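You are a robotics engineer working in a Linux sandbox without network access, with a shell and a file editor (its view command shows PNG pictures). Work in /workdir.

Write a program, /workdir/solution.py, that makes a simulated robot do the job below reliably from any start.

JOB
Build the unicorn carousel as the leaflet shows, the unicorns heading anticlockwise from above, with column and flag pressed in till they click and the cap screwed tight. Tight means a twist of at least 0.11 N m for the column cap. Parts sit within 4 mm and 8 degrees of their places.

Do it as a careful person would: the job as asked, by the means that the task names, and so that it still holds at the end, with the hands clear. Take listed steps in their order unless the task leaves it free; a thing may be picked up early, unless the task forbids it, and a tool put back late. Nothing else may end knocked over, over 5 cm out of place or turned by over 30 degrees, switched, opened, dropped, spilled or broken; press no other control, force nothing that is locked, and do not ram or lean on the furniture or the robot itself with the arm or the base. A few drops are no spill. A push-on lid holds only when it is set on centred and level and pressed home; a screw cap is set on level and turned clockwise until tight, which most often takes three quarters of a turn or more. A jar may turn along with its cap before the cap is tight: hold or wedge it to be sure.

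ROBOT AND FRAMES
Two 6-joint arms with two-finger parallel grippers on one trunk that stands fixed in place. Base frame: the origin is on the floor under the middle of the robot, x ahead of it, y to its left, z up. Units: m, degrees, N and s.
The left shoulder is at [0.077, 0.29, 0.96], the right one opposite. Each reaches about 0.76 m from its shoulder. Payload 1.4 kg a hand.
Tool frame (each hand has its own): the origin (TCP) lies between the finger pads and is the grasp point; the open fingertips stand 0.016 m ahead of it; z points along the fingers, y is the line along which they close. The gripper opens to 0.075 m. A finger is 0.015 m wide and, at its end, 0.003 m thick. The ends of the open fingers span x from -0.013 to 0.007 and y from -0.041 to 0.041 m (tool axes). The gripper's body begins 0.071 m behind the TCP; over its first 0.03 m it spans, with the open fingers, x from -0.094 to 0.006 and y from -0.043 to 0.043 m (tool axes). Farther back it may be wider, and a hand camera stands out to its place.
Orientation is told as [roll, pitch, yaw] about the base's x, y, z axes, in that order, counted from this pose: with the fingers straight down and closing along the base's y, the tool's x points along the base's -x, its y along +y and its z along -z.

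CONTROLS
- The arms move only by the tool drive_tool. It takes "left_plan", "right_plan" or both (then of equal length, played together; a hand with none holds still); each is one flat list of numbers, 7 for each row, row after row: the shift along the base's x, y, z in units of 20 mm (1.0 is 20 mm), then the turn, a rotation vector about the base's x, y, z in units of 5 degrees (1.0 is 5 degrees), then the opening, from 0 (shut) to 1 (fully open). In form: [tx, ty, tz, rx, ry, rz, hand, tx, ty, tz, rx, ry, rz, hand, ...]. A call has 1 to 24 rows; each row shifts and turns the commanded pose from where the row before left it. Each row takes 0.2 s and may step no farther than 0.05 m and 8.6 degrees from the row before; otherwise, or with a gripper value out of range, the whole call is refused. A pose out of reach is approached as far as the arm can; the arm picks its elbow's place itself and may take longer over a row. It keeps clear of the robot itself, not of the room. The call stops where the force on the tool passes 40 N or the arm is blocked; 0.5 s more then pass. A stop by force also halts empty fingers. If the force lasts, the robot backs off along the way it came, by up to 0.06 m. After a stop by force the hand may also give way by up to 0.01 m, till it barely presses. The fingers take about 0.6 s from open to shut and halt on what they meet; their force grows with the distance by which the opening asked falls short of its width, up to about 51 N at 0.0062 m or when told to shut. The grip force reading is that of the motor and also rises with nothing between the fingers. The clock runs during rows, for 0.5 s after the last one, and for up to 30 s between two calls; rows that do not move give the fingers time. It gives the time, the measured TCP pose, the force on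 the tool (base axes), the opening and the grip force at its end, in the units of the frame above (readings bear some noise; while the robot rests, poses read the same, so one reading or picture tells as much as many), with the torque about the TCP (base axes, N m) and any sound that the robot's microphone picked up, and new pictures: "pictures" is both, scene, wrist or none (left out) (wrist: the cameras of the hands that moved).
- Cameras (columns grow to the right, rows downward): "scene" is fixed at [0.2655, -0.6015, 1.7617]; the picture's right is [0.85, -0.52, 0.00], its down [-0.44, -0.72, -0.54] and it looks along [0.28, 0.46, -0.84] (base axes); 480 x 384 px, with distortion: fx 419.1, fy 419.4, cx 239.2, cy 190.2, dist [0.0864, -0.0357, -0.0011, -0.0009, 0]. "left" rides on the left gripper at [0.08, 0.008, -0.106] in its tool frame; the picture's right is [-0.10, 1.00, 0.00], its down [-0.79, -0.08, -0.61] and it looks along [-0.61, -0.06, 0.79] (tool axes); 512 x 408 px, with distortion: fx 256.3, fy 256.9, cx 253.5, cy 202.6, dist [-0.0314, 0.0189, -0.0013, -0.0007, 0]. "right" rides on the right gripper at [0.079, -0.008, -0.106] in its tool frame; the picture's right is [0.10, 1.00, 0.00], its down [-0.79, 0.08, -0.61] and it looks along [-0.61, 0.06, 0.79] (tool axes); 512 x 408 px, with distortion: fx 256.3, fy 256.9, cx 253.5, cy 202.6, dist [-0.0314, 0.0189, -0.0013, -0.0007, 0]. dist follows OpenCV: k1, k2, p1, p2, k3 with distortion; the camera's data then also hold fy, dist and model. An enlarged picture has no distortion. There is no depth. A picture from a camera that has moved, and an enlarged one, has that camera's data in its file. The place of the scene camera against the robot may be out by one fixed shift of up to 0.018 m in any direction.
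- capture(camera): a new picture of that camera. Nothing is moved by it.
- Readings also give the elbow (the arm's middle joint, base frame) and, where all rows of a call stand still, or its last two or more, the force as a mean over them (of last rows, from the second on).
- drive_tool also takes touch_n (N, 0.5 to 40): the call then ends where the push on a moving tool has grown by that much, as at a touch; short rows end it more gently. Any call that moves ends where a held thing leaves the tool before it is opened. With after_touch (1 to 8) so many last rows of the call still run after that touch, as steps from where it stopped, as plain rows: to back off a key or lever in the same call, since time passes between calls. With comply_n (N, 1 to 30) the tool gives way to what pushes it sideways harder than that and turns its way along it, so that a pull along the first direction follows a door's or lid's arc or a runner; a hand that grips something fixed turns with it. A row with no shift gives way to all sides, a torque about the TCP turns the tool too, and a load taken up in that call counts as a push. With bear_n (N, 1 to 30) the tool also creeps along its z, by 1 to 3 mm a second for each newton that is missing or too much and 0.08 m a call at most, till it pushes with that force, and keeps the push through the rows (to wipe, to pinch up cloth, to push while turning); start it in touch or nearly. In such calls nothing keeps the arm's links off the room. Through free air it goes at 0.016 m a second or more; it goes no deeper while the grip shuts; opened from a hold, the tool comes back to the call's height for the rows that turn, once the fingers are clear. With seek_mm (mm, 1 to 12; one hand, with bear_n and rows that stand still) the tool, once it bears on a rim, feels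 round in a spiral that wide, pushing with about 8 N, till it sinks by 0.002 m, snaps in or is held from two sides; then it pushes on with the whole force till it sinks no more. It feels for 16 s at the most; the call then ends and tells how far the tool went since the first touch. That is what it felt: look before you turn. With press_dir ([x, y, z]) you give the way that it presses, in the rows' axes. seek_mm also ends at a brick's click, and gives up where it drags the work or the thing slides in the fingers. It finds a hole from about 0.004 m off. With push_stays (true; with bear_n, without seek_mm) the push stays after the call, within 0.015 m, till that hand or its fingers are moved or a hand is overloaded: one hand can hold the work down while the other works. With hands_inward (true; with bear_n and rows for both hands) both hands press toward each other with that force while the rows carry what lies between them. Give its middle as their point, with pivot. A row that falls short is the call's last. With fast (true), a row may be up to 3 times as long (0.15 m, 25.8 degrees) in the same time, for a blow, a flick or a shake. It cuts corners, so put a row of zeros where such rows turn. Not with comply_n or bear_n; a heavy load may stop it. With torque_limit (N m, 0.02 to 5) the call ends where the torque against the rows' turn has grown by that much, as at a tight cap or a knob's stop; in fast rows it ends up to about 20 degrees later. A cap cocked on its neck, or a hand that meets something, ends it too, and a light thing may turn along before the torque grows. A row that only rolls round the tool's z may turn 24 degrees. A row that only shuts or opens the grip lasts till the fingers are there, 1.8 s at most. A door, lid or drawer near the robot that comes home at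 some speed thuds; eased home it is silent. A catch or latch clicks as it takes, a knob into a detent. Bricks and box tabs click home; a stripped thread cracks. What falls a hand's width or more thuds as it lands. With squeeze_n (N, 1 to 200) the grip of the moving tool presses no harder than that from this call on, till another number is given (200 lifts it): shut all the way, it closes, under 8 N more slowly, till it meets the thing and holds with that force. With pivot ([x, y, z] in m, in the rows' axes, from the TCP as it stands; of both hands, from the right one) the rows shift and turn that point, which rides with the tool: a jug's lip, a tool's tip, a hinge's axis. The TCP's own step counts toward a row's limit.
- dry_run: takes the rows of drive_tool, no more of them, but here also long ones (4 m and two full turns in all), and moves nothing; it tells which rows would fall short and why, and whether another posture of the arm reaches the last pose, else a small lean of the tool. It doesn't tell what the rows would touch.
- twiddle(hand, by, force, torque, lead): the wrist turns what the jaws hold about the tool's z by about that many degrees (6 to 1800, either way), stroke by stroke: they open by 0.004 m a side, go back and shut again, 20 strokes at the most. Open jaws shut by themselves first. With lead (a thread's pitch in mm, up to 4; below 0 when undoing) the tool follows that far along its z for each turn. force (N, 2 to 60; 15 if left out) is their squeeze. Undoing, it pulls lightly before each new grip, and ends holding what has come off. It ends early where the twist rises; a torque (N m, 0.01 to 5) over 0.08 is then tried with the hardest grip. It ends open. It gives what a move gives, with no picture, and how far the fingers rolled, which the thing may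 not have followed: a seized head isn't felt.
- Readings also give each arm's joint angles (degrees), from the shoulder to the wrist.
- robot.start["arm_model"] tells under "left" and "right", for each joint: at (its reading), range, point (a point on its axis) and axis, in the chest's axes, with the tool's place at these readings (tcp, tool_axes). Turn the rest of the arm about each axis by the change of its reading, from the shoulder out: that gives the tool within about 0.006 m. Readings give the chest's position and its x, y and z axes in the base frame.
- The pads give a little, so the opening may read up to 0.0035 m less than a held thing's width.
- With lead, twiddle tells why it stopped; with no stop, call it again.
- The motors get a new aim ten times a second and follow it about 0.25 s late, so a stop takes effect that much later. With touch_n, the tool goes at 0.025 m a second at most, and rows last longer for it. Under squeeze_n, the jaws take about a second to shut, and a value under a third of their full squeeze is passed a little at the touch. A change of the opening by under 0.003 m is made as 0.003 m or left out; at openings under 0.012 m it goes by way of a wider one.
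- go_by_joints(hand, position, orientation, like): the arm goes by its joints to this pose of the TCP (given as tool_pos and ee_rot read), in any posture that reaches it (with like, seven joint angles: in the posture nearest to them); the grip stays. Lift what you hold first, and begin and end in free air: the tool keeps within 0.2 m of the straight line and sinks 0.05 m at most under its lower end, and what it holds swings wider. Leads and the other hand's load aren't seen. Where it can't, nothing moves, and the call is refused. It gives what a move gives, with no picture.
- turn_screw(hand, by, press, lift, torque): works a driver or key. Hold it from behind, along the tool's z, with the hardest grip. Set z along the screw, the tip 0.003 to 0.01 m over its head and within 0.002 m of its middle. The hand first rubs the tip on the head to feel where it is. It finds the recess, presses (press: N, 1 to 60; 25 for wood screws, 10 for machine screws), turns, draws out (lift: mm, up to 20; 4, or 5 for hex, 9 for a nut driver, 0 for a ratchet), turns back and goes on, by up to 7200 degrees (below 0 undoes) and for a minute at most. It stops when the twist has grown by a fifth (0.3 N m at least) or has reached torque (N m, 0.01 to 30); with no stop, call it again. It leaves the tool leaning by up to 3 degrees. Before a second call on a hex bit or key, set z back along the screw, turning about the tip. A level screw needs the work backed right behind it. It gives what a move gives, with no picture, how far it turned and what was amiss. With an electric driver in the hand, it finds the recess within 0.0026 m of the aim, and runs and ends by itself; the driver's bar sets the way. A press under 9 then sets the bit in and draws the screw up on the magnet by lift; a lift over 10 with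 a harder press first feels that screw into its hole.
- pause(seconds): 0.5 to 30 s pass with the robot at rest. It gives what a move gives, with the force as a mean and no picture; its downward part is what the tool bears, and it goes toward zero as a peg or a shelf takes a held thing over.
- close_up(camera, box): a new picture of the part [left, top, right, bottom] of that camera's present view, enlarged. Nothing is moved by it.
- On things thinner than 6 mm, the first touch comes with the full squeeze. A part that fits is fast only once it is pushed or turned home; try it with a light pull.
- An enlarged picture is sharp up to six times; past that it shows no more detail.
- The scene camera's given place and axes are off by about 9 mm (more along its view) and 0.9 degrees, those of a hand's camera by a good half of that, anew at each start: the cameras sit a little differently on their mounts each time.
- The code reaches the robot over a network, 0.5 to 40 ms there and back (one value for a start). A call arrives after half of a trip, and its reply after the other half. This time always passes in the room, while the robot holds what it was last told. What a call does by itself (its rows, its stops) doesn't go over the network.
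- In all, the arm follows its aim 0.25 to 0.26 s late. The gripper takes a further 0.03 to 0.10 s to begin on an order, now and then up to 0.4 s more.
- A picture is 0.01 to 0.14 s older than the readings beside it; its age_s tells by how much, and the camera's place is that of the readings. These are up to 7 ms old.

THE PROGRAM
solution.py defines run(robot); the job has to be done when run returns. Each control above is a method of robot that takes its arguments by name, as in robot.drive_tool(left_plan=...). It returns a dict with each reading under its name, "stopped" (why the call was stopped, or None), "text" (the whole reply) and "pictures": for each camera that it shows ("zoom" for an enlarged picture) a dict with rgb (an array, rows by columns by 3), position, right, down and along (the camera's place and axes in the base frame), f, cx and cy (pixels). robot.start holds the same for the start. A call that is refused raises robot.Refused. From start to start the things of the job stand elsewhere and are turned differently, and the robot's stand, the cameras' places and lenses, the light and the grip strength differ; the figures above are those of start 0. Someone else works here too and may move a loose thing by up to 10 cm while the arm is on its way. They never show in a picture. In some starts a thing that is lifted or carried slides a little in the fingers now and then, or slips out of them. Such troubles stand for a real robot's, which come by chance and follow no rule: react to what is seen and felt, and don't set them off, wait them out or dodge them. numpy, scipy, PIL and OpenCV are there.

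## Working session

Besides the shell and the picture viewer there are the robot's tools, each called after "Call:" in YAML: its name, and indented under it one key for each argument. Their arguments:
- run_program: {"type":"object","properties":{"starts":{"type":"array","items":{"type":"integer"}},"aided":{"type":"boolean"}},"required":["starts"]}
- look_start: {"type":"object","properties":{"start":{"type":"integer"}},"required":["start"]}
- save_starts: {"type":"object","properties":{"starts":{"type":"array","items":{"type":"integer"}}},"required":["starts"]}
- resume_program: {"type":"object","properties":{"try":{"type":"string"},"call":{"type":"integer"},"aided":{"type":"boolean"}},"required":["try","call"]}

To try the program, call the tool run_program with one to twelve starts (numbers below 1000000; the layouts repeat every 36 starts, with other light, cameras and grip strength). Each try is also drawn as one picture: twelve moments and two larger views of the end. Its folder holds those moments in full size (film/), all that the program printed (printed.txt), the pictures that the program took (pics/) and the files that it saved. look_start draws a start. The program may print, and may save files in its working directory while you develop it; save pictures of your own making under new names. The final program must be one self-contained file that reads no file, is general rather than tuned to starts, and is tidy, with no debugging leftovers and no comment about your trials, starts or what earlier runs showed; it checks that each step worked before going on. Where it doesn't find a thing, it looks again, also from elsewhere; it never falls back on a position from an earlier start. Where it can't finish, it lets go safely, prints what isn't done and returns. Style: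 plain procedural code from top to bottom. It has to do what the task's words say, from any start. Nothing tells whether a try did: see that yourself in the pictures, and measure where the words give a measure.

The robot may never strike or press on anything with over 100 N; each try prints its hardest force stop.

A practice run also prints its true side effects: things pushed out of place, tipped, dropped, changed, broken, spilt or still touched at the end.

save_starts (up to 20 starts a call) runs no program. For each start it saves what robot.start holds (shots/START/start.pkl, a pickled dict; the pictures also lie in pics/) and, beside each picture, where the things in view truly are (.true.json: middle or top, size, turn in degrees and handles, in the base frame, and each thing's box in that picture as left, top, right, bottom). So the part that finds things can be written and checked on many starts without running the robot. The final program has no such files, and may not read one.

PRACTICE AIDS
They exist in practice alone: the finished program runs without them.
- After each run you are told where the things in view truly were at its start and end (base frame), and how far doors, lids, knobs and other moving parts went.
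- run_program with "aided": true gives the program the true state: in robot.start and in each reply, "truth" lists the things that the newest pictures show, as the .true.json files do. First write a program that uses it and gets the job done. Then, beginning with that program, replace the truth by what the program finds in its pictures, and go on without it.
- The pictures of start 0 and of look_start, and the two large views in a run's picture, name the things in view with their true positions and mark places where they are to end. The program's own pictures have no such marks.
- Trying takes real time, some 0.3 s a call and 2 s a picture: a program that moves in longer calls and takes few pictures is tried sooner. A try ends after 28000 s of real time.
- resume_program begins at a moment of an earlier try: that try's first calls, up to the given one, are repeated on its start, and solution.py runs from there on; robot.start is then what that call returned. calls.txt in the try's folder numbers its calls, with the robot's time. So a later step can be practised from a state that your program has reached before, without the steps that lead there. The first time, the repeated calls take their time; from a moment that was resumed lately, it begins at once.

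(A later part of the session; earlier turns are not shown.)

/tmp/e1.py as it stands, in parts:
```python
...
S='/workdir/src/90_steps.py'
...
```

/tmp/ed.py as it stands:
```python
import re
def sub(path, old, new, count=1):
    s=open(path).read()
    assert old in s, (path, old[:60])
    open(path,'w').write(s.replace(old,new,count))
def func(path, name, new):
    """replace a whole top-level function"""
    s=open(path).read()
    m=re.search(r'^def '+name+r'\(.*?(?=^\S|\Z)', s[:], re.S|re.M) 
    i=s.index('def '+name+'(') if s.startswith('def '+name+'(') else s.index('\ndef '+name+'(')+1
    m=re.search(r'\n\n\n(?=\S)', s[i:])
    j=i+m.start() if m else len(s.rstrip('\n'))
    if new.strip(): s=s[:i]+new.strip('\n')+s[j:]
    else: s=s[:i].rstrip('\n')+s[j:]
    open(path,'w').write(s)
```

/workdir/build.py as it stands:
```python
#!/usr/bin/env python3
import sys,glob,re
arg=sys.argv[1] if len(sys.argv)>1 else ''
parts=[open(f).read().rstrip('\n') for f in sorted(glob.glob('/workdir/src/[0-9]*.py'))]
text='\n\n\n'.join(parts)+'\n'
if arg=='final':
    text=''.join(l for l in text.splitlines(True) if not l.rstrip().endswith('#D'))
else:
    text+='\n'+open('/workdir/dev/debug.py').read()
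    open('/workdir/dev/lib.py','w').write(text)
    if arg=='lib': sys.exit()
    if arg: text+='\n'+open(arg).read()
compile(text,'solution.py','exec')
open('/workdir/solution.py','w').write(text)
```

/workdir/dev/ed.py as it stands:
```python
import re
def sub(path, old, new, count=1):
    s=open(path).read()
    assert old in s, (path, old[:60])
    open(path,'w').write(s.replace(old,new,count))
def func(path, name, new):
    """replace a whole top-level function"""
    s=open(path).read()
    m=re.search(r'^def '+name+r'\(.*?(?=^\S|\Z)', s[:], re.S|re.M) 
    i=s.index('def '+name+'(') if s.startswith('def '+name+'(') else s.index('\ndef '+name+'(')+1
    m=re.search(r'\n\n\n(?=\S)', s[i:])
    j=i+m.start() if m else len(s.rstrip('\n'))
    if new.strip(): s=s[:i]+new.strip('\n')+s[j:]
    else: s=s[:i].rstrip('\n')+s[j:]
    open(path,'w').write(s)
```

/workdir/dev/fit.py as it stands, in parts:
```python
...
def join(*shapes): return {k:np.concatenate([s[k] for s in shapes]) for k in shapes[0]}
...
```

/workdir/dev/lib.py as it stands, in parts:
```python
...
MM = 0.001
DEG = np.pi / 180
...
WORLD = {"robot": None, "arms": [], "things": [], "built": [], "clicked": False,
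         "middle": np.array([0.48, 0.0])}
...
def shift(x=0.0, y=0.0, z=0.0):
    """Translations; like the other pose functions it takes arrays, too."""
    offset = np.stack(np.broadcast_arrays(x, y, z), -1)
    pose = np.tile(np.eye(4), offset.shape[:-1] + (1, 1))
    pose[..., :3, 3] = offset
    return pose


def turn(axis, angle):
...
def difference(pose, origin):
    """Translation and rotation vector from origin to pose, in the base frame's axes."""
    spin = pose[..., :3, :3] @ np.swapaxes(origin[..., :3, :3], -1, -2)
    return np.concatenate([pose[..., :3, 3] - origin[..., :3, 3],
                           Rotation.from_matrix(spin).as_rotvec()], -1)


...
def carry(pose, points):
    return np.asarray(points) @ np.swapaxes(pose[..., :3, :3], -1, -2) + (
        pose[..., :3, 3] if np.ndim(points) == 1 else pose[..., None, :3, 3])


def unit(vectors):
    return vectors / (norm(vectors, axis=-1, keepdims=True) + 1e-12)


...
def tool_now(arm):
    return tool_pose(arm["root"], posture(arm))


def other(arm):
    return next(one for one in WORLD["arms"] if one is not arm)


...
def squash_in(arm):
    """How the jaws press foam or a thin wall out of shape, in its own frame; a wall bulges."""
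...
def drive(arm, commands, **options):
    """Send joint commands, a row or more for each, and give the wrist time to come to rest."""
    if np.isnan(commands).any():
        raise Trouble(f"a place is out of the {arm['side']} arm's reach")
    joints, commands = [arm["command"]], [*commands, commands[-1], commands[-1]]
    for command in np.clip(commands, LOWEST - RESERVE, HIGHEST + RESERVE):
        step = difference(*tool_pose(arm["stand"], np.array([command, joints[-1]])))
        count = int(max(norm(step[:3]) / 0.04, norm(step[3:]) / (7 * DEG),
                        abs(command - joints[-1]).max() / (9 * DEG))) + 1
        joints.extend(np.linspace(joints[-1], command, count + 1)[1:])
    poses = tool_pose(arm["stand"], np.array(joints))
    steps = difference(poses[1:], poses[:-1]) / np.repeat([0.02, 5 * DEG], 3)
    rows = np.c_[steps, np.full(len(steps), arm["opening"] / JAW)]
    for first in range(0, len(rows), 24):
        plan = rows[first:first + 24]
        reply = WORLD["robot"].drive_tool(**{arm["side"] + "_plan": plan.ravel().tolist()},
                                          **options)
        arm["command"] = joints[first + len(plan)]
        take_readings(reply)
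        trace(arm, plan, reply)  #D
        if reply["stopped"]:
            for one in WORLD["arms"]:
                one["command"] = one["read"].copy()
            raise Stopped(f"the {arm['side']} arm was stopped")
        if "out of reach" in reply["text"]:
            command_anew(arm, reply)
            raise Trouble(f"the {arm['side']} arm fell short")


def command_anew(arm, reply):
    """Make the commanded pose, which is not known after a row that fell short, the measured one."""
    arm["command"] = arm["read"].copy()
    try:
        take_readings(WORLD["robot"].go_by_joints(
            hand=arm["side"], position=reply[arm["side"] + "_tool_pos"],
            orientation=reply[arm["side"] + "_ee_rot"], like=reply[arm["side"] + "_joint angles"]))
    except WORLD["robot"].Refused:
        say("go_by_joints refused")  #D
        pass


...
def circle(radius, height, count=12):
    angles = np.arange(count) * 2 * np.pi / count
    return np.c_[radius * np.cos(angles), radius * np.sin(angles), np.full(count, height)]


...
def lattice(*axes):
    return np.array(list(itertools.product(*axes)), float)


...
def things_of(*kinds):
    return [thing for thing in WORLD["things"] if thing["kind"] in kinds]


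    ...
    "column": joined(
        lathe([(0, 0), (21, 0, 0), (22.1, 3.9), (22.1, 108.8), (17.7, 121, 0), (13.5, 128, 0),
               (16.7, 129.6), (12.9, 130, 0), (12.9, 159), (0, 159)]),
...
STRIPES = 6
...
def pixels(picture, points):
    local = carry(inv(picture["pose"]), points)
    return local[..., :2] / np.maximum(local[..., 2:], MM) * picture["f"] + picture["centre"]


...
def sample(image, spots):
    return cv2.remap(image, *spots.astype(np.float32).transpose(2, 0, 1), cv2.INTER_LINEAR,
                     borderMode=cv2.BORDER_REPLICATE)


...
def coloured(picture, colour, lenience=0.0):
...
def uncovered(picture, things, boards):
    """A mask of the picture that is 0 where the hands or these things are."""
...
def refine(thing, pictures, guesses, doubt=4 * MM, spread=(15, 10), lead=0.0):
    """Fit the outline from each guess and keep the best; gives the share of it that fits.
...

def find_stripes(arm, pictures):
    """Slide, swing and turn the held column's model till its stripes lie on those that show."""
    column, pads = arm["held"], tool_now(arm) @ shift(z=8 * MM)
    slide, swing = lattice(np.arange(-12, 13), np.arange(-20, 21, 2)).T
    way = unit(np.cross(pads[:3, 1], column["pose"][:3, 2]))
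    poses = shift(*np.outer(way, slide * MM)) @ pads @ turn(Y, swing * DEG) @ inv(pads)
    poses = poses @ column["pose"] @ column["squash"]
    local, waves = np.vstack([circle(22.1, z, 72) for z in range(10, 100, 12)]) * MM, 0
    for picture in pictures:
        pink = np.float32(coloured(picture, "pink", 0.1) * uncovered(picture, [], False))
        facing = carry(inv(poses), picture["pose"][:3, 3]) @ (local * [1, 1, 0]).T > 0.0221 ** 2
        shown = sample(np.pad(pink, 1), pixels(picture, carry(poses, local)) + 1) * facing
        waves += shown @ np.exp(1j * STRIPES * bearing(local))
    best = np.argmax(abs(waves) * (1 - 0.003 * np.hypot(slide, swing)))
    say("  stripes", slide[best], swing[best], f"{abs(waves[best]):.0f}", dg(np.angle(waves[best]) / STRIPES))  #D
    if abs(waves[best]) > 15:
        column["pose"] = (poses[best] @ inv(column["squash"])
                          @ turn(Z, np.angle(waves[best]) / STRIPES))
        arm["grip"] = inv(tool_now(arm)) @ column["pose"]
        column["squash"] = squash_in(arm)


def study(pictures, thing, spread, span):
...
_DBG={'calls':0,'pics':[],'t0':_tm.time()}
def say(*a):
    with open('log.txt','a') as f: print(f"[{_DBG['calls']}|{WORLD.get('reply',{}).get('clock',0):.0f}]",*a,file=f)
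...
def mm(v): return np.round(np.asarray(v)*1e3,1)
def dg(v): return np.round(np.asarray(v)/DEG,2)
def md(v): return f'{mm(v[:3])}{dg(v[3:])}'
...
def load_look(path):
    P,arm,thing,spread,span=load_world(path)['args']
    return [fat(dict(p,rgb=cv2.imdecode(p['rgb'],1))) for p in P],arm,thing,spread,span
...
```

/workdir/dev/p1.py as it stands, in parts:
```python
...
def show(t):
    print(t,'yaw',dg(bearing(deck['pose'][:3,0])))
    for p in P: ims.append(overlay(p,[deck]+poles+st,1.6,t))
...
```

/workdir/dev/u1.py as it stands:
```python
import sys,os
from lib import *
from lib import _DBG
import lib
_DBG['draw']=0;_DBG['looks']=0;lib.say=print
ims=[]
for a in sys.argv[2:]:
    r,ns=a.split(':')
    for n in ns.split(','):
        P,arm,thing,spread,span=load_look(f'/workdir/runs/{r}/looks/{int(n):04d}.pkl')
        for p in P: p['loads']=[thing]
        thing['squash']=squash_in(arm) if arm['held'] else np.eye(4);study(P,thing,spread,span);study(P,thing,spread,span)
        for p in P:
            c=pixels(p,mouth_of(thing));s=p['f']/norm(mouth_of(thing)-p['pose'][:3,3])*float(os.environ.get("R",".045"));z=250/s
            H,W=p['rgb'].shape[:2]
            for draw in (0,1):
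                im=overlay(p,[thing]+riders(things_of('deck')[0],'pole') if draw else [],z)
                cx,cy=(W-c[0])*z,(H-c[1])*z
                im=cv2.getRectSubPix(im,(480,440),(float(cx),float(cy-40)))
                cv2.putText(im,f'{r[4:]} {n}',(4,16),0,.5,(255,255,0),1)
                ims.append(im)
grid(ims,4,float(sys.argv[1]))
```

View /tmp/a.png

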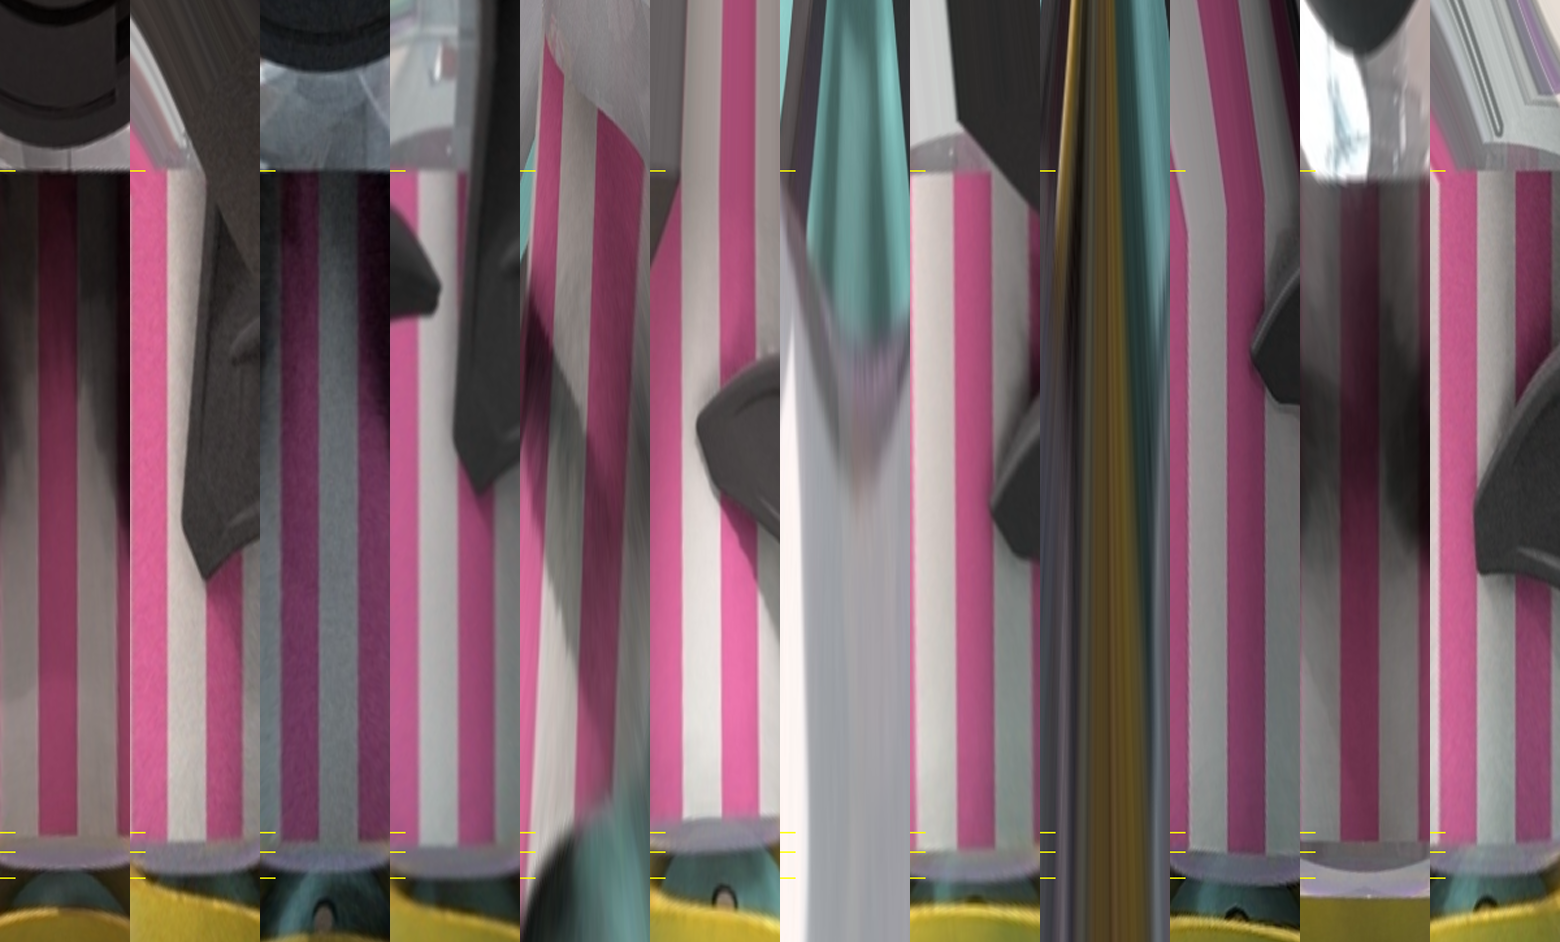

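```bash
cd /workdir; cat > /tmp/e4.py <<'EOF'
import sys; sys.path.insert(0,'/workdir/dev')
from ed import *
H='/workdir/src/80_handling.py'
func(H,'find_stripes','''def pink_on(pictures, poses, heights, count):
    """Votes for rings of points round the column at these poses: 1 for pink and -1 for not."""
    local, votes = np.vstack([circle(22.1, z, count) for z in heights]) * MM, 0
    for picture in pictures:
        shown = np.float32((2 * coloured(picture, "pink", 0.1) - 1) * uncovered(picture, [], False))
        facing = carry(inv(poses), picture["pose"][:3, 3]) @ (local * [1, 1, 0]).T > 0.0221 ** 2
        votes += facing * sample(np.pad(shown, 1), pixels(picture, carry(poses, local)) + 1)
    return votes.reshape(len(poses), len(heights), count)


def find_stripes(arm, pictures):
    """Slide, swing and turn the held column's model till its stripes lie on those that show.

    While the deck does not hide their lower ends, they also tell its height.
    """
    column, pads = arm["held"], tool_now(arm) @ shift(z=8 * MM)
    slide, swing = lattice(np.arange(-12, 13), np.arange(-24, 25, 2)).T
    way = unit(np.cross(pads[:3, 1], column["pose"][:3, 2]))
    poses = shift(*np.outer(way, slide * MM)) @ pads @ turn(Y, swing * DEG) @ inv(pads)
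    poses, squash = poses @ column["pose"], column["squash"]
    waves = np.fft.ifft(pink_on(pictures, poses @ squash, range(10, 100, 12), 72).sum(1))[:, STRIPES]
    best = np.argmax(abs(waves) * (1 - 0.003 * np.hypot(slide, swing)))
    say("  stripes", slide[best], swing[best], f"{abs(waves[best]):.1f}", dg(np.angle(waves[best]) / STRIPES))  #D
    if abs(waves[best]) < 0.5:
        return
    yaw, rises = turn(Z, np.angle(waves[best]) / STRIPES), np.arange(-10, 11)
    votes = pink_on(pictures, poses[[best]] @ squash @ yaw, range(-5, 119), STRIPES)[0].sum(1)
    rise = rises[np.argmax(np.convolve(votes, np.ones(104), "valid") - 0.4 * abs(rises))]
    clear = carry(inv(things_of("deck")[0]["pose"]), poses[best, :3, 3])[2] > 35 * MM
    say("  rise", rise, clear)  #D
    column["pose"] = poses[best] @ shift(z=rise * clear * MM) @ yaw
    arm["grip"] = inv(tool_now(arm)) @ column["pose"]
    column["squash"] = squash_in(arm)
''')
P='/workdir/src/45_parts.py'
sub(P,"(22.1, 3.9), (22.1, 108.8)","(22.1, 4.7), (22.1, 108.5)")
M='/workdir/src/30_motion.py'
sub(M,'''            for one in WORLD["arms"]:
                one["command"] = one["read"].copy()
            raise Stopped''','''            other(arm)["command"] = other(arm)["read"].copy()
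            command_anew(arm, reply)
            raise Stopped''')
sub(M,'''"""Make the commanded pose, which is not known after a row that fell short, the measured one."""''','''"""Make the commanded pose, which is not known after a stop, the measured one."""''')
EOF
python3 /tmp/e4.py; ./build.py lib; awk 'length>100 && !/#D/' src/*.py; cat > dev/c2.py <<'EOF'
import sys,os,time,glob,re
from lib import *
from lib import _DBG
import lib
_DBG['draw']=0;_DBG['looks']=0;S=[];lib.say=lambda *a:S.append(a)
for d in sorted(glob.glob('/workdir/runs/07[12]_*')):
    L=open(d+'/log.txt').read()
    ns=[int(x) for x in re.findall(r'\[(\d+)\|\d+\] look column',L)];out=[];g=None
    for n in ns[:8]:
        f=f'{d}/looks/{n:04d}.pkl'
        if not os.path.exists(f): continue
        P,arm,thing,spread,span=load_look(f)
        if isinstance(spread,str) or not arm['held']: continue
        for p in P: p['loads']=[thing]
        if g is not None: arm['grip']=g;thing['pose']=tool_now(arm)@g
        b=thing['pose'];S.clear()
        thing['squash']=squash_in(arm);study(P,thing,spread,span);e=difference(thing['pose'],b);g=inv(tool_now(arm))@thing['pose']
        st=[a for a in S if a[0] in('  stripes','  rise')]
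        out.append(f"{n}: {st[0][3]} {thing['match']} {mm(e[:3])}{dg(e[3:5]).round(1)}")
    print(d[-11:],' | '.join(out))
EOF
./py c2.py; grep -c "go_by_joints refused" runs/0[67]*/log.txt | grep -v ":0"; grep -l "fell short" runs/0[67]*/log.txt
```

```text
    waves = np.fft.ifft(pink_on(pictures, poses @ squash, range(10, 100, 12), 72).sum(1))[:, STRIPES]
071_start38 260: 2.4 [0.81 0.89] [1.1 0.2 2. ][0.5 1.3] | 266: 2.6 [0.84 0.91] [-0.5  0.1 -0.1][ 0. -0.] | 269: 2.6 [0.81 0.95] [ 0.1 -0.   0. ][-0.  0.] | 272: 2.6 [0.8  0.94] [ 0.1 -0.  -0.1][0.  0.4] | 276: 2.2 [0.82 0.93] [-2.6  0.3 -1.1][0.2 2.2] | 280: 2.1 [0.81 0.93] [-1.5 -0.3 -0. ][-0.3  1.5]
071_start46 223: 3.0 [0.78 0.78] [-0.3  0.3 -1. ][ 0.1 -0. ] | 228: 3.0 [0.78 0.76] [-0.1 -0.3 -0.1][-0.1  0.1] | 231: 3.1 [0.77 0.74] [0.1 0.1 0. ][ 0. -0.] | 234: 3.1 [0.78 0.75] [0. 0. 0.][ 0. -0.] | 237: 3.1 [0.75 0.73] [-0.1 -0.2 -0. ][-0.  0.] | 240: 3.0 [0.78 0.77] [ 0. -0.  0.][-0.  0.] | 243: 3.0 [0.77 0.76] [0.1 0.2 0. ][ 0.  -0.1] | 247: 3.1 [0.76 0.74] [ 0.   0.1 -0. ][ 0. -0.]
071_start47 331: 2.8 [0.71 0.67] [-0.9  2.1 -3. ][1.  0.2] | 339: 2.8 [0.79 0.7 ] [0.1 0.1 0.3][-0.2 -0.6] | 342: 3.0 [0.79 0.75] [-0.1 -0.1  0.4][-0.1 -0. ] | 345: 3.1 [0.72 0.71] [ 0.3 -0.   0.1][-0.1 -0.1] | 348: 3.0 [0.72 0.72] [ 0.1 -0.1  0. ][-0.1 -0. ] | 352: 2.8 [0.72 0.71] [ 0.4 -1.7  0. ][-0.8 -0.2]
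071_start50 298: 2.8 [0.85 0.71] [0.2 0.4 4.4][ 0.2 -0.3] | 305: 2.7 [0.86 0.83] [ 0.1 -0.3 -0.1][-0.1 -0. ] | 310: 2.5 [0.84 0.75] [0.  0.4 0.1][ 0.1 -0. ] | 313: 2.6 [0.83 0.75] [-0.  -1.  -0.2][-0.2  0.1] | 317: 2.3 [0.87 0.73] [-1.4 -1.9 -0.1][-2.1  1.3] | 321: 2.0 [0.84 0.75] [-0.9 -1.8  0.6][-2.   0.9]
071_start51 248: 1.6 [0.6  0.39] [ 3.2  1.8 -4.3][-0.2 -0.3] | 254: 1.4 [0.63 0.44] [-0.1  0.   0.1][-0.  0.] | 261: 1.5 [0.56 0.48] [ 0.2 -0.1  0. ][-0. -0.] | 264: 1.4 [0.68 0.42] [ 0.1 -0.  -0.1][-0. -0.] | 267: 1.4 [0.6  0.45] [-0.  -0.   0.3][-0.  0.] | 271: 1.3 [0.45 0.64] [-2.8 -3.6  0.2][-0.8  0.7]
071_start54 
072_start38 260: 2.9 [0.94 0.87] [1.7 3.7 0. ][ 1.4 -0.1] | 268: 2.8 [0.91 0.79] [-0.2 -0.4 -0.1][-0.3  0.2] | 271: 2.7 [0.92 0.85] [ 0.2  0.2 -0.1][ 0.3 -0.2] | 274: 2.7 [0.92 0.83] [ 0.   0.1 -0. ][ 0.1 -0. ] | 277: 2.8 [0.91 0.83] [-0.  -0.  -0.1][-0.1  0. ] | 280: 2.7 [0.91 0.85] [0.  0.2 0. ][ 0. -0.] | 283: 2.6 [0.92 0.83] [-0.1 -0.3  0. ][-0.1  0. ] | 286: 2.6 [0.91 0.84] [-0.1 -0.1  0. ][-0.  0.]
072_start40 318: 2.6 [0.48 0.65] [6.2 3.  5. ][ 2.6 -1.2] | 325: 3.0 [0.74 0.73] [ 0.3 -0.  -0.6][1.9 0.8] | 328: 3.2 [0.8 0.7] [-0.4  0.6  1.2][0.6 0.4] | 331: 3.2 [0.83 0.79] [ 0.1 -0.  -0.9][ 0.  -0.1] | 335: 2.3 [0.76 0.7 ] [ 1.8 -3.  -0.1][-2.8 -0.7]
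072_start45 288: 1.7 [0.21 0.28] [2.1 2.4 1.6][-2.4 -1.8] | 294: 1.7 [0.22 0.36] [-0.8  3.7  0.4][ 0.5 -0.4] | 299: 1.7 [0.23 0.24] [-0.4  1.5  0.4][-0.1 -0.2] | 303: 1.7 [0.19 0.27] [-0.5  0.9 -0.3][ 0.3 -0.3] | 307: 1.6 [0.32 0.72] [ 1.5 -2.  -0.3][ 2.4 -0.1] | 310: 1.7 [0.23 0.32] [-0.4 -0.4  0.5][-2.2  0.1] | 313: 1.7 [0.42 0.24] [ 4.7 -6.4 -2.4][-1.6 -2.4] | 318: 1.7 [0.13 0.29] [-2.2  9.1 -1.1][1.6 1. ]
072_start46 234: 3.0 [0.84 0.78] [ 0.9  2.6 -2.9][-0.3 -0.2] | 242: 3.1 [0.81 0.69] [-0.1 -0.4 -0.1][-0.1  0. ] | 249: 3.0 [0.79 0.72] [-0.  -0.3 -0.1][-0.2  0. ] | 252: 3.1 [0.78 0.74] [ 0.  -0.2 -0.1][ 0. -0.] | 256: 2.8 [0.8  0.77] [-14.4 -21.    0.9][-18.2  12.4] | 260: 3.1 [0.67 0.72] [ -9.5 -17.7   0.8][-17.    8.6] | 299: 1.5 [0.42 0.29] [ 8.5 16.6 -6.1][10.3 -7.6] | 306: 1.9 [0.56 0.75] [13.  20.8 -4.4][ 24.2 -15.8]
072_start51 257: 1.5 [0.23 0.67] [ 0.3  3.9 -3.2][0.3 2. ] | 265: 1.8 [0.58 0.45] [ 0.2  1.8 -0.6][ 0.6 -0.5] | 268: 1.7 [0.57 0.48] [ 0.6 -0.1 -0.4][ 0.  -0.3] | 271: 1.6 [0.65 0.44] [ 1.5 -0.9  0.7][-0.4 -0.6] | 275: 1.5 [0.6  0.38] [-1.4  1.2  0.2][0.4 0.5]
072_start54 299: 2.2 [0.51 0.88] [ 0.7  1.9 -0.8][ 0.3 -0.4] | 307: 2.3 [0.61 0.75] [ 0.4  0.6 -0.7][ 0.2 -0.3] | 310: 2.3 [0.61 0.76] [-0.9 -1.5  0.3][-0.4  0.4] | 314: 2.0 [0.71 0.79] [-1.1  0.9 -0.4][-0.2  0.3]
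runs/065_start4/log.txt
runs/065_start7/log.txt
runs/065_start8/log.txt
runs/069_start18/log.txt
runs/071_start50/log.txt
```

```bash
cd /workdir; R=0.07 ./py u1.py 0.85 072_start45:288 072_start51:265 071_start51:254 072_start46:260 | grep "look\|stripes\|rise"
```

```text
  stripes -10.0 -2.0 1.7 -7.18
  rise 3 True
look column [0.21 0.28] [165 219] [ 3.9 -5.4 -1.5][-0.59 -1.21 -3.94]
  stripes -3.0 0.0 1.7 3.45
  rise 0 True
look column [0.23 0.26] [167 219] [-0.6 -4.   0.6][-0.39 -0.01 -3.24]
  stripes -6.0 0.0 1.6 12.75
  rise 1 True
look column [0.42 0.43] [175 234] [-0.5 -0.4 -0.1][-0.05 -0.09  1.11]
  stripes 3.0 -2.0 1.6 7.49
  rise -1 True
look column [0.48 0.52] [420 245] [ 0.9  2.3 -1.5][ 0.78 -0.24  0.83]
  stripes -3.0 0.0 1.6 16.52
  rise -2 True
look column [0.66 0.42] [295 255] [ 1.   2.2 -0.4][ 0.67 -0.51 -0.07]
  stripes 0.0 0.0 1.5 -2.55
  rise 0 False
look column [0.64 0.41] [294 255] [-0.5  0.3 -0.3][0.14 0.13 0.09]
  stripes 3.0 18.0 3.4 -1.78
  rise 4 False
look column [0.68 0.78] [311 264] [-0.9 -1.4  3.2][-0.19  0.6   0.57]
  stripes 0.0 0.0 3.4 -0.76
  rise 1 False
look column [0.71 0.79] [314 264] [-0.3 -0.4  0.2][-0.04  0.3   0.75]
```

View /tmp/a.png

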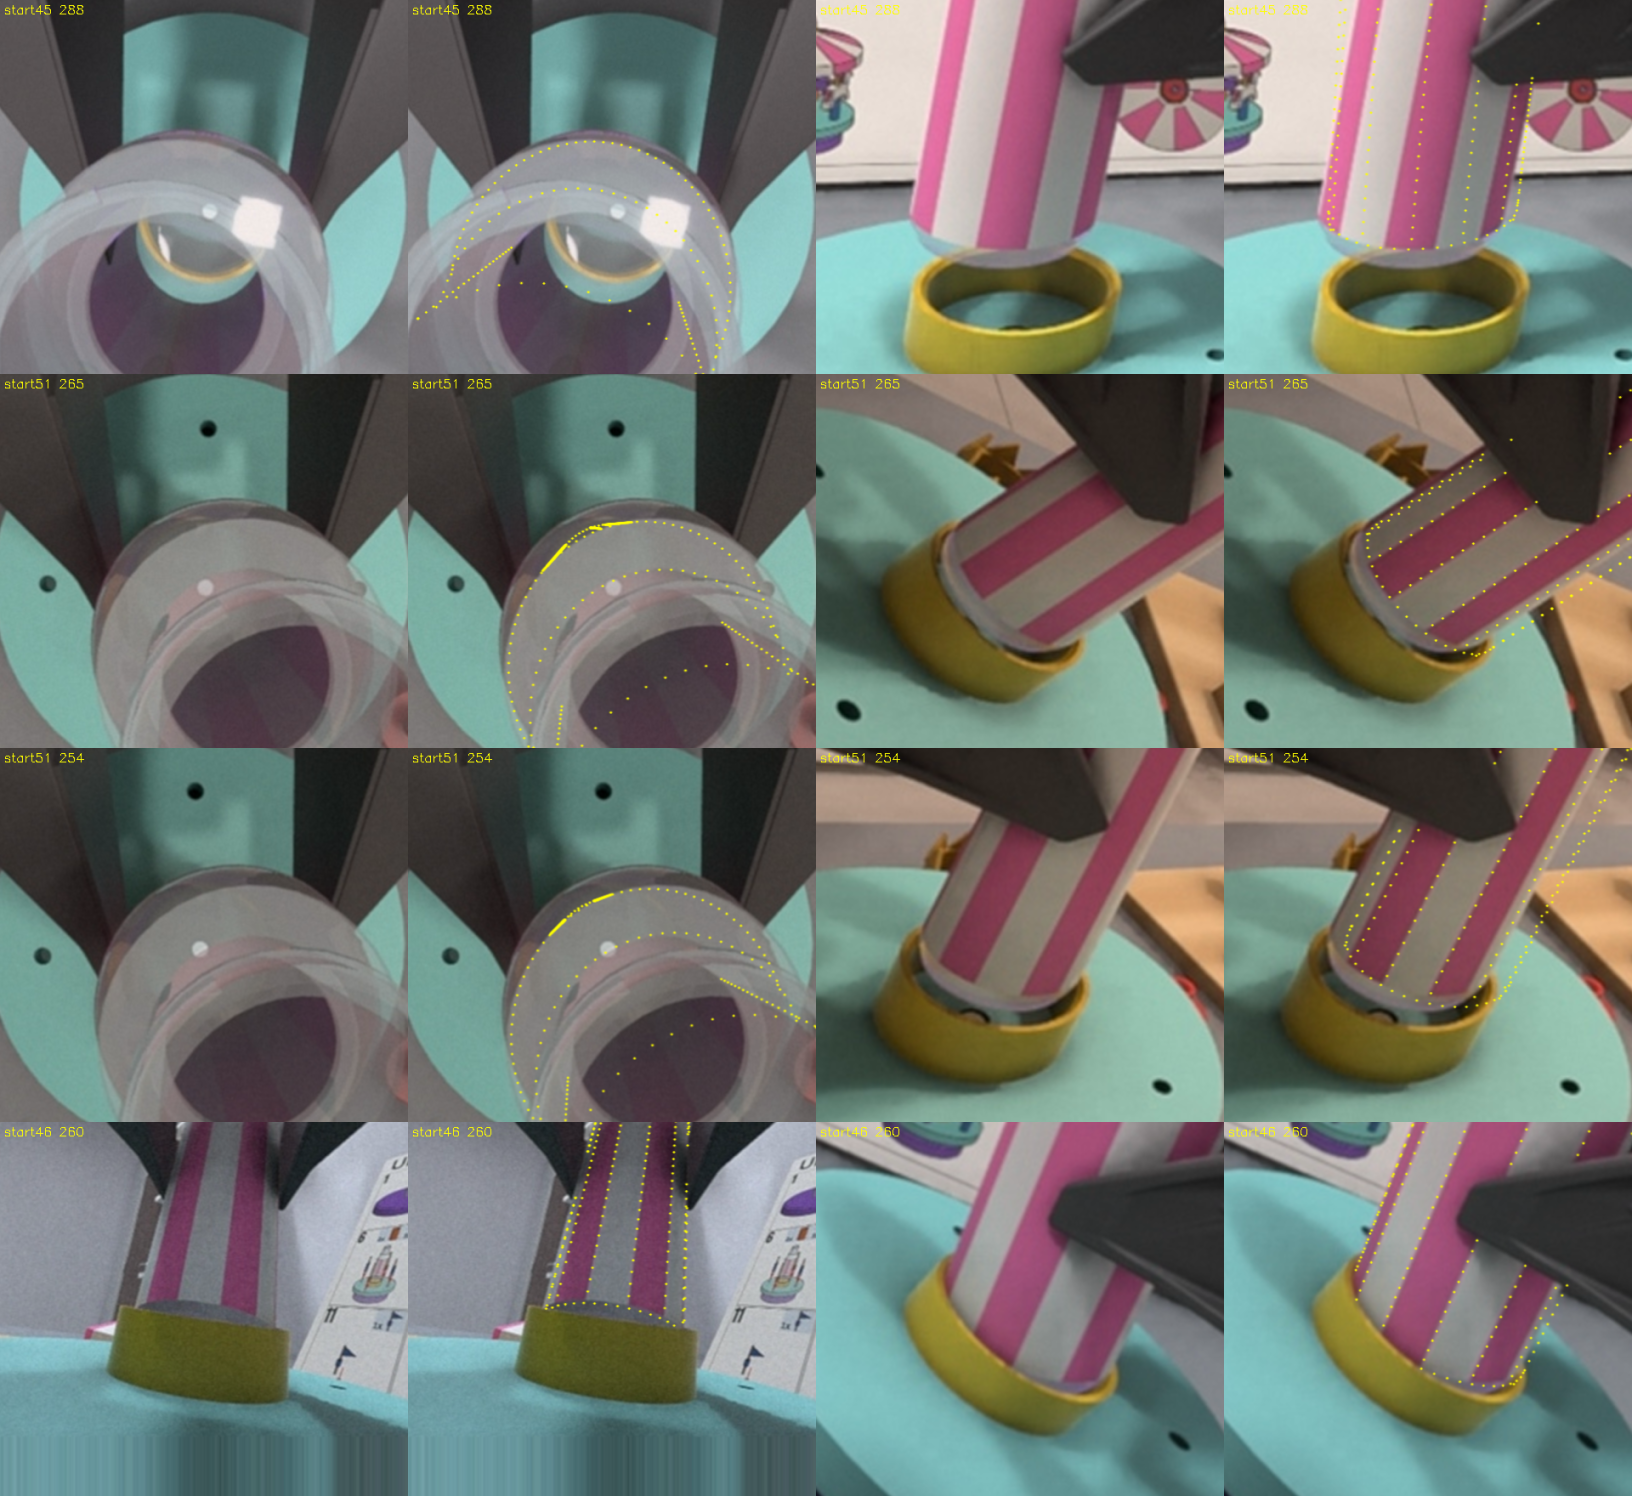

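```bash
cd /workdir; cat > /tmp/e5.py <<'EOF'
import sys; sys.path.insert(0,'/workdir/dev')
from ed import *
H='/workdir/src/80_handling.py'
func(H,'pink_on','''def pink_on(pictures, poses, heights, count):
    """Votes for rings of points round the column at these poses: 1 for pink and -1 for not."""
    local, votes = np.vstack([circle(22.1, z, count) for z in heights]) * MM, 0
    for picture in pictures:
        shown = np.float32((2 * coloured(picture, "pink", 0.1) - 1) * uncovered(picture, [], False))
        sights = unit(carry(inv(poses), picture["pose"][:3, 3])[:, None] - local)
        facing = np.sum(sights * unit(local * [1, 1, 0]), -1) > 0.15
        votes += facing * sample(np.pad(shown, 1), pixels(picture, carry(poses, local)) + 1)
    return votes.reshape(len(poses), len(heights), count)
''')
func(H,'find_stripes','''def find_stripes(arm, pictures):
    """Slide, swing and turn the held column's model till its stripes lie on those that show.

    While the deck does not hide their lower ends, they also tell its height.
    """
    column, pads = arm["held"], tool_now(arm) @ shift(z=8 * MM)
    before, squash, found = column["pose"], column["squash"], []
    way, swings, rises = unit(np.cross(pads[:3, 1], before[:3, 2])), np.r_[-24:25:2], np.r_[-10:11]
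    clear = carry(inv(things_of("deck")[0]["pose"]), before[:3, 3])[2] > 36 * MM

    def adopt(pose):
        column["pose"], arm["grip"] = pose, inv(tool_now(arm)) @ pose
        column["squash"] = squash_in(arm)

    for slide in np.linspace(-10, 10, 9) * MM:
        poses = shift(*way * slide) @ pads @ turn(Y, swings * DEG) @ inv(pads) @ before
        rings = pink_on(pictures, poses @ squash, range(10, 100, 12), 72)
        waves = np.fft.ifft(rings.sum(1))[:, STRIPES]
        best = np.argmax(abs(waves) * (1 - 0.003 * abs(swings)))
        yaw = turn(Z, np.angle(waves[best]) / STRIPES)
        votes = pink_on(pictures, poses[[best]] @ squash @ yaw, range(-5, 119), STRIPES)[0].sum(1)
        rise = rises[np.argmax(np.convolve(votes, np.ones(104), "valid") - 0.4 * abs(rises))]
        adopt(poses[best] @ shift(z=clear * rise * MM) @ yaw)
        share = refine(column, pictures, [column["pose"]], 0, (2, 2))
        found.append((share - 5 * abs(slide), column["pose"]))
    adopt(max(found, key=lambda option: option[0])[1])
    say("  stripes", *[f"{one[0]:.2f}" for one in found], md(difference(column["pose"], before)))  #D
''')
EOF
python3 /tmp/e5.py; ./build.py lib; awk 'length>100 && !/#D/' src/*.py; sed -i 's/{st\[0\]\[3\]} //' dev/c2.py; time ./py c2.py; R=0.07 ./py u1.py 0.85 072_start45:288 072_start51:265 071_start51:254 072_start40:318 | grep "look\|stripes\|rise"
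```

```text
071_start38 260: [0.82 0.93] [1.2 0.2 2.1][0.5 1.2] | 266: [0.81 0.91] [-0.5  0.2 -0.1][0. 0.] | 269: [0.8  0.94] [ 0. -0. -0.][-0.   0.1] | 272: [0.81 0.93] [ 0.1 -0.1 -0.2][0.  0.4] | 276: [0.82 0.95] [-2.5  0.3 -1.1][0.2 2.1] | 280: [0.82 0.94] [-1.5 -0.3  0.1][-0.3  1.5]
071_start46 223: [0.78 0.79] [-0.3  0.3 -1. ][ 0.1 -0. ] | 228: [0.78 0.75] [-0.1 -0.3 -0.1][-0.1  0.1] | 231: [0.76 0.71] [-0.  -0.2 -0. ][-0.  0.] | 234: [0.77 0.72] [-0. -0.  0.][ 0. -0.] | 237: [0.75 0.73] [-0.   0.1  0. ][-0. -0.] | 240: [0.78 0.77] [0.  0.1 0.1][ 0. -0.] | 243: [0.77 0.77] [-0. -0. -0.][-0.  0.] | 247: [0.76 0.75] [ 0.   0.1 -0. ][ 0. -0.]
071_start47 331: [0.8  0.68] [-0.7  1.9 -2.1][ 0.4 -0.4] | 339: [0.76 0.7 ] [ 0.2 -0.1 -0.4][-0.  -0.1] | 342: [0.67 0.68] [-0.5  0.4 -0.5][0.6 0.5] | 345: [0.75 0.7 ] [0.1 0.  0.2][-0.2 -0.2] | 348: [0.72 0.71] [ 0.1 -0.2  0.2][-0.2 -0.1] | 352: [0.74 0.73] [ 0.8 -1.9  0.4][-1.2 -0.5]
071_start50 298: [0.85 0.81] [0.2 0.5 4.4][ 0.2 -0.3] | 305: [0.85 0.81] [ 0.1 -0.6 -0.2][-0.1 -0.1] | 310: [0.83 0.74] [0.  0.3 0.1][ 0. -0.] | 313: [0.87 0.72] [-0.  -0.1 -0.7][0.1 0.1] | 317: [0.88 0.75] [-1.6 -2.3  0.4][-2.2  1.4] | 321: [0.86 0.75] [-0.8 -2.   0.6][-2.1  0.8]
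071_start51 248: [0.46 0.67] [ 1.3 -4.  -2.8][-1.7 -0.1] | 254: [0.44 0.69] [ 0.4 -0.5 -0.4][-0.3 -0.2] | 261: [0.39 0.71] [-3.   3.2  1.6][1.6 1.8] | 264: [0.51 0.79] [ 0.2 -0.6 -0.9][-0.1 -0.3] | 267: [0.46 0.82] [ 0.   0.  -0.5][ 0.1 -0.1] | 271: [0.53 0.78] [-1.   0.  -0.4][-0.2  0.7]
071_start54 
072_start38 260: [0.93 0.85] [ 1.7  3.8 -0. ][ 1.4 -0.1] | 268: [0.89 0.79] [-0.  -0.5 -0.2][-0.2  0. ] | 271: [0.89 0.79] [-0.  -0.2 -0. ][-0. -0.] | 274: [0.9  0.79] [-0.   0.1  0. ][0. 0.] | 277: [0.89 0.76] [ 0.   0.1 -0. ][0. 0.] | 280: [0.91 0.82] [ 0.   0.1 -0. ][ 0. -0.] | 283: [0.9  0.79] [-0.  -0.2  0. ][-0.  0.] | 286: [0.91 0.79] [-0.  0. -0.][ 0. -0.]
072_start40 318: [0.75 0.8 ] [6.4 3.7 4.4][ 4.8 -0.2] | 325: [0.81 0.67] [-0.5  0.1  0.9][0.3 0.5] | 328: [0.84 0.76] [ 0.2 -0.2 -0.6][0.2 0.2] | 331: [0.84 0.77] [-0.1  0.1  0.3][0. 0.] | 335: [0.77 0.71] [ 1.8 -3.5  0.4][-3.5 -1. ]
072_start45 288: [0.26 0.84] [-2.1  6.3  2.7][1.3 0.7] | 294: [0.3  0.91] [ 3. -1. -1.][ 0.  -1.1] | 299: [0.3  0.94] [ 1.1 -0.5 -0.5][ 0.2 -0.3] | 303: [0.26 0.94] [ 0.1  0.1 -0.3][-0.4 -0.3] | 307: [0.28 0.91] [ 0.4 -0.3  0.2][ 0.1 -0.2] | 310: [0.3  0.96] [-0.7  0.6 -0.7][-0.3  0.2] | 313: [0.34 0.88] [-0.  -0.3 -0.1][-0.1 -0.4] | 318: [0.34 0.9 ] [ 0.1 -0.2  0.1][0.3 0.1]
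072_start46 234: [0.84 0.79] [ 0.9  2.6 -2.9][-0.4 -0.2] | 242: [0.78 0.71] [-0.2 -0.9 -0.3][-0.3  0. ] | 249: [0.79 0.71] [-0.  -0.2 -0.1][-0.1  0. ] | 252: [0.78 0.71] [-0.  0. -0.][ 0.1 -0. ] | 256: [0.79 0.78] [-14.7 -20.9   0.6][-18.1  12.6] | 260: [0.71 0.71] [ -9.3 -18.1  -0.6][-17.    8.3] | 299: [0.4 0.2] [ 6.9 10.9 -3.5][ 5.  -8.6] | 306: [0.61 0.26] [15.2 23.8 -4.2][ 21.5 -13.9]
072_start51 257: [0.44 0.65] [ 2.3 -1.5 -1.1][-1.3  0.5] | 265: [0.46 0.75] [-0.2 -0.3 -0.2][-0.1  0.2] | 268: [0.39 0.78] [-1.   4.1 -1.4][0.5 0.9] | 271: [0.29 0.8 ] [-2.1  1.8 -0.5][0.8 0.9] | 275: [0.5  0.77] [ 1.4 -4.3  0.4][-0.4 -0.9]
072_start54 299: [0.61 0.77] [ 0.8  2.3 -0.4][ 0.5 -0.6] | 307: [0.64 0.8 ] [ 0.5 -0.1 -1.1][ 0.  -0.2] | 310: [0.52 0.87] [-0.1 -0.5  0. ][-0.2  0. ] | 314: [0.41 0.9 ] [ 0.1 -1.1  0.2][ 0.2 -0.2]
  stripes 0.34 0.53 0.63 0.73 0.43 0.23 0.35 0.32 0.39 [-0.3  4.1  2.1][  1.39   0.36 -21.18]
look column [0.26 0.84] [101 225] [-1.8  2.2  0.7][-0.05  0.34  0.07]
  stripes 0.15 0.23 0.31 0.58 0.69 0.70 0.39 0.39 0.29 [ 1.3 -1.8 -0.9][ 0.01 -0.3  -0.  ]
look column [0.25 0.84] [100 228] [-1.1  1.8  0.1][0.02 0.17 0.14]
  stripes 0.22 0.24 0.40 0.67 0.60 0.45 0.38 0.18 0.32 [0.1 0.5 0.2][-0.35  0.98 29.58]
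look column [0.48 0.69] [165 240] [ 0.2 -1.2 -0.3][-0.28  0.02  0.63]
  stripes 0.18 0.31 0.44 0.62 0.61 0.49 0.33 0.29 0.39 [ 0.6  2.3 -0.8][ 0.37  0.02 -1.27]
look column [0.5  0.69] [166 238] [-0.7 -2.3  0.4][-0.4   0.07  1.11]
  stripes 0.25 0.27 0.42 0.39 0.60 0.57 0.32 0.22 0.29 [-0.4 -0.1 -0.9][-0.3   0.45 28.58]
look column [0.47 0.71] [167 256] [ 0.2 -0.4 -0.2][-0.11  0.05  0.24]
  stripes 0.14 0.27 0.38 0.37 0.60 0.48 0.33 0.20 0.28 [-0.1  0.2  0.1][ 0.04 -0.06 -0.22]
look column [0.47 0.7 ] [167 256] [ 0.2 -0.3 -0.1][-0.06  0.04  0.19]
  stripes 0.41 0.47 0.44 0.33 0.34 0.34 0.26 0.20 0.26 [ 6.3 -2.1  2. ][  1.43   0.38 -13.58]
look column [0.75 0.8 ] [455 212] [0.1 5.7 2.4][ 3.3  -0.96 -0.71]
  stripes 0.31 0.35 0.76 0.87 0.85 0.83 0.36 0.30 0.32 [-0.2 -0.3  0.5][0.84 0.31 0.56]
look column [0.89 0.81] [452 207] [0.1 1.2 0.4][ 0.16  0.04 -0.05]
real	1m2.591s
user	1m7.380s
sys	0m0.234s
```

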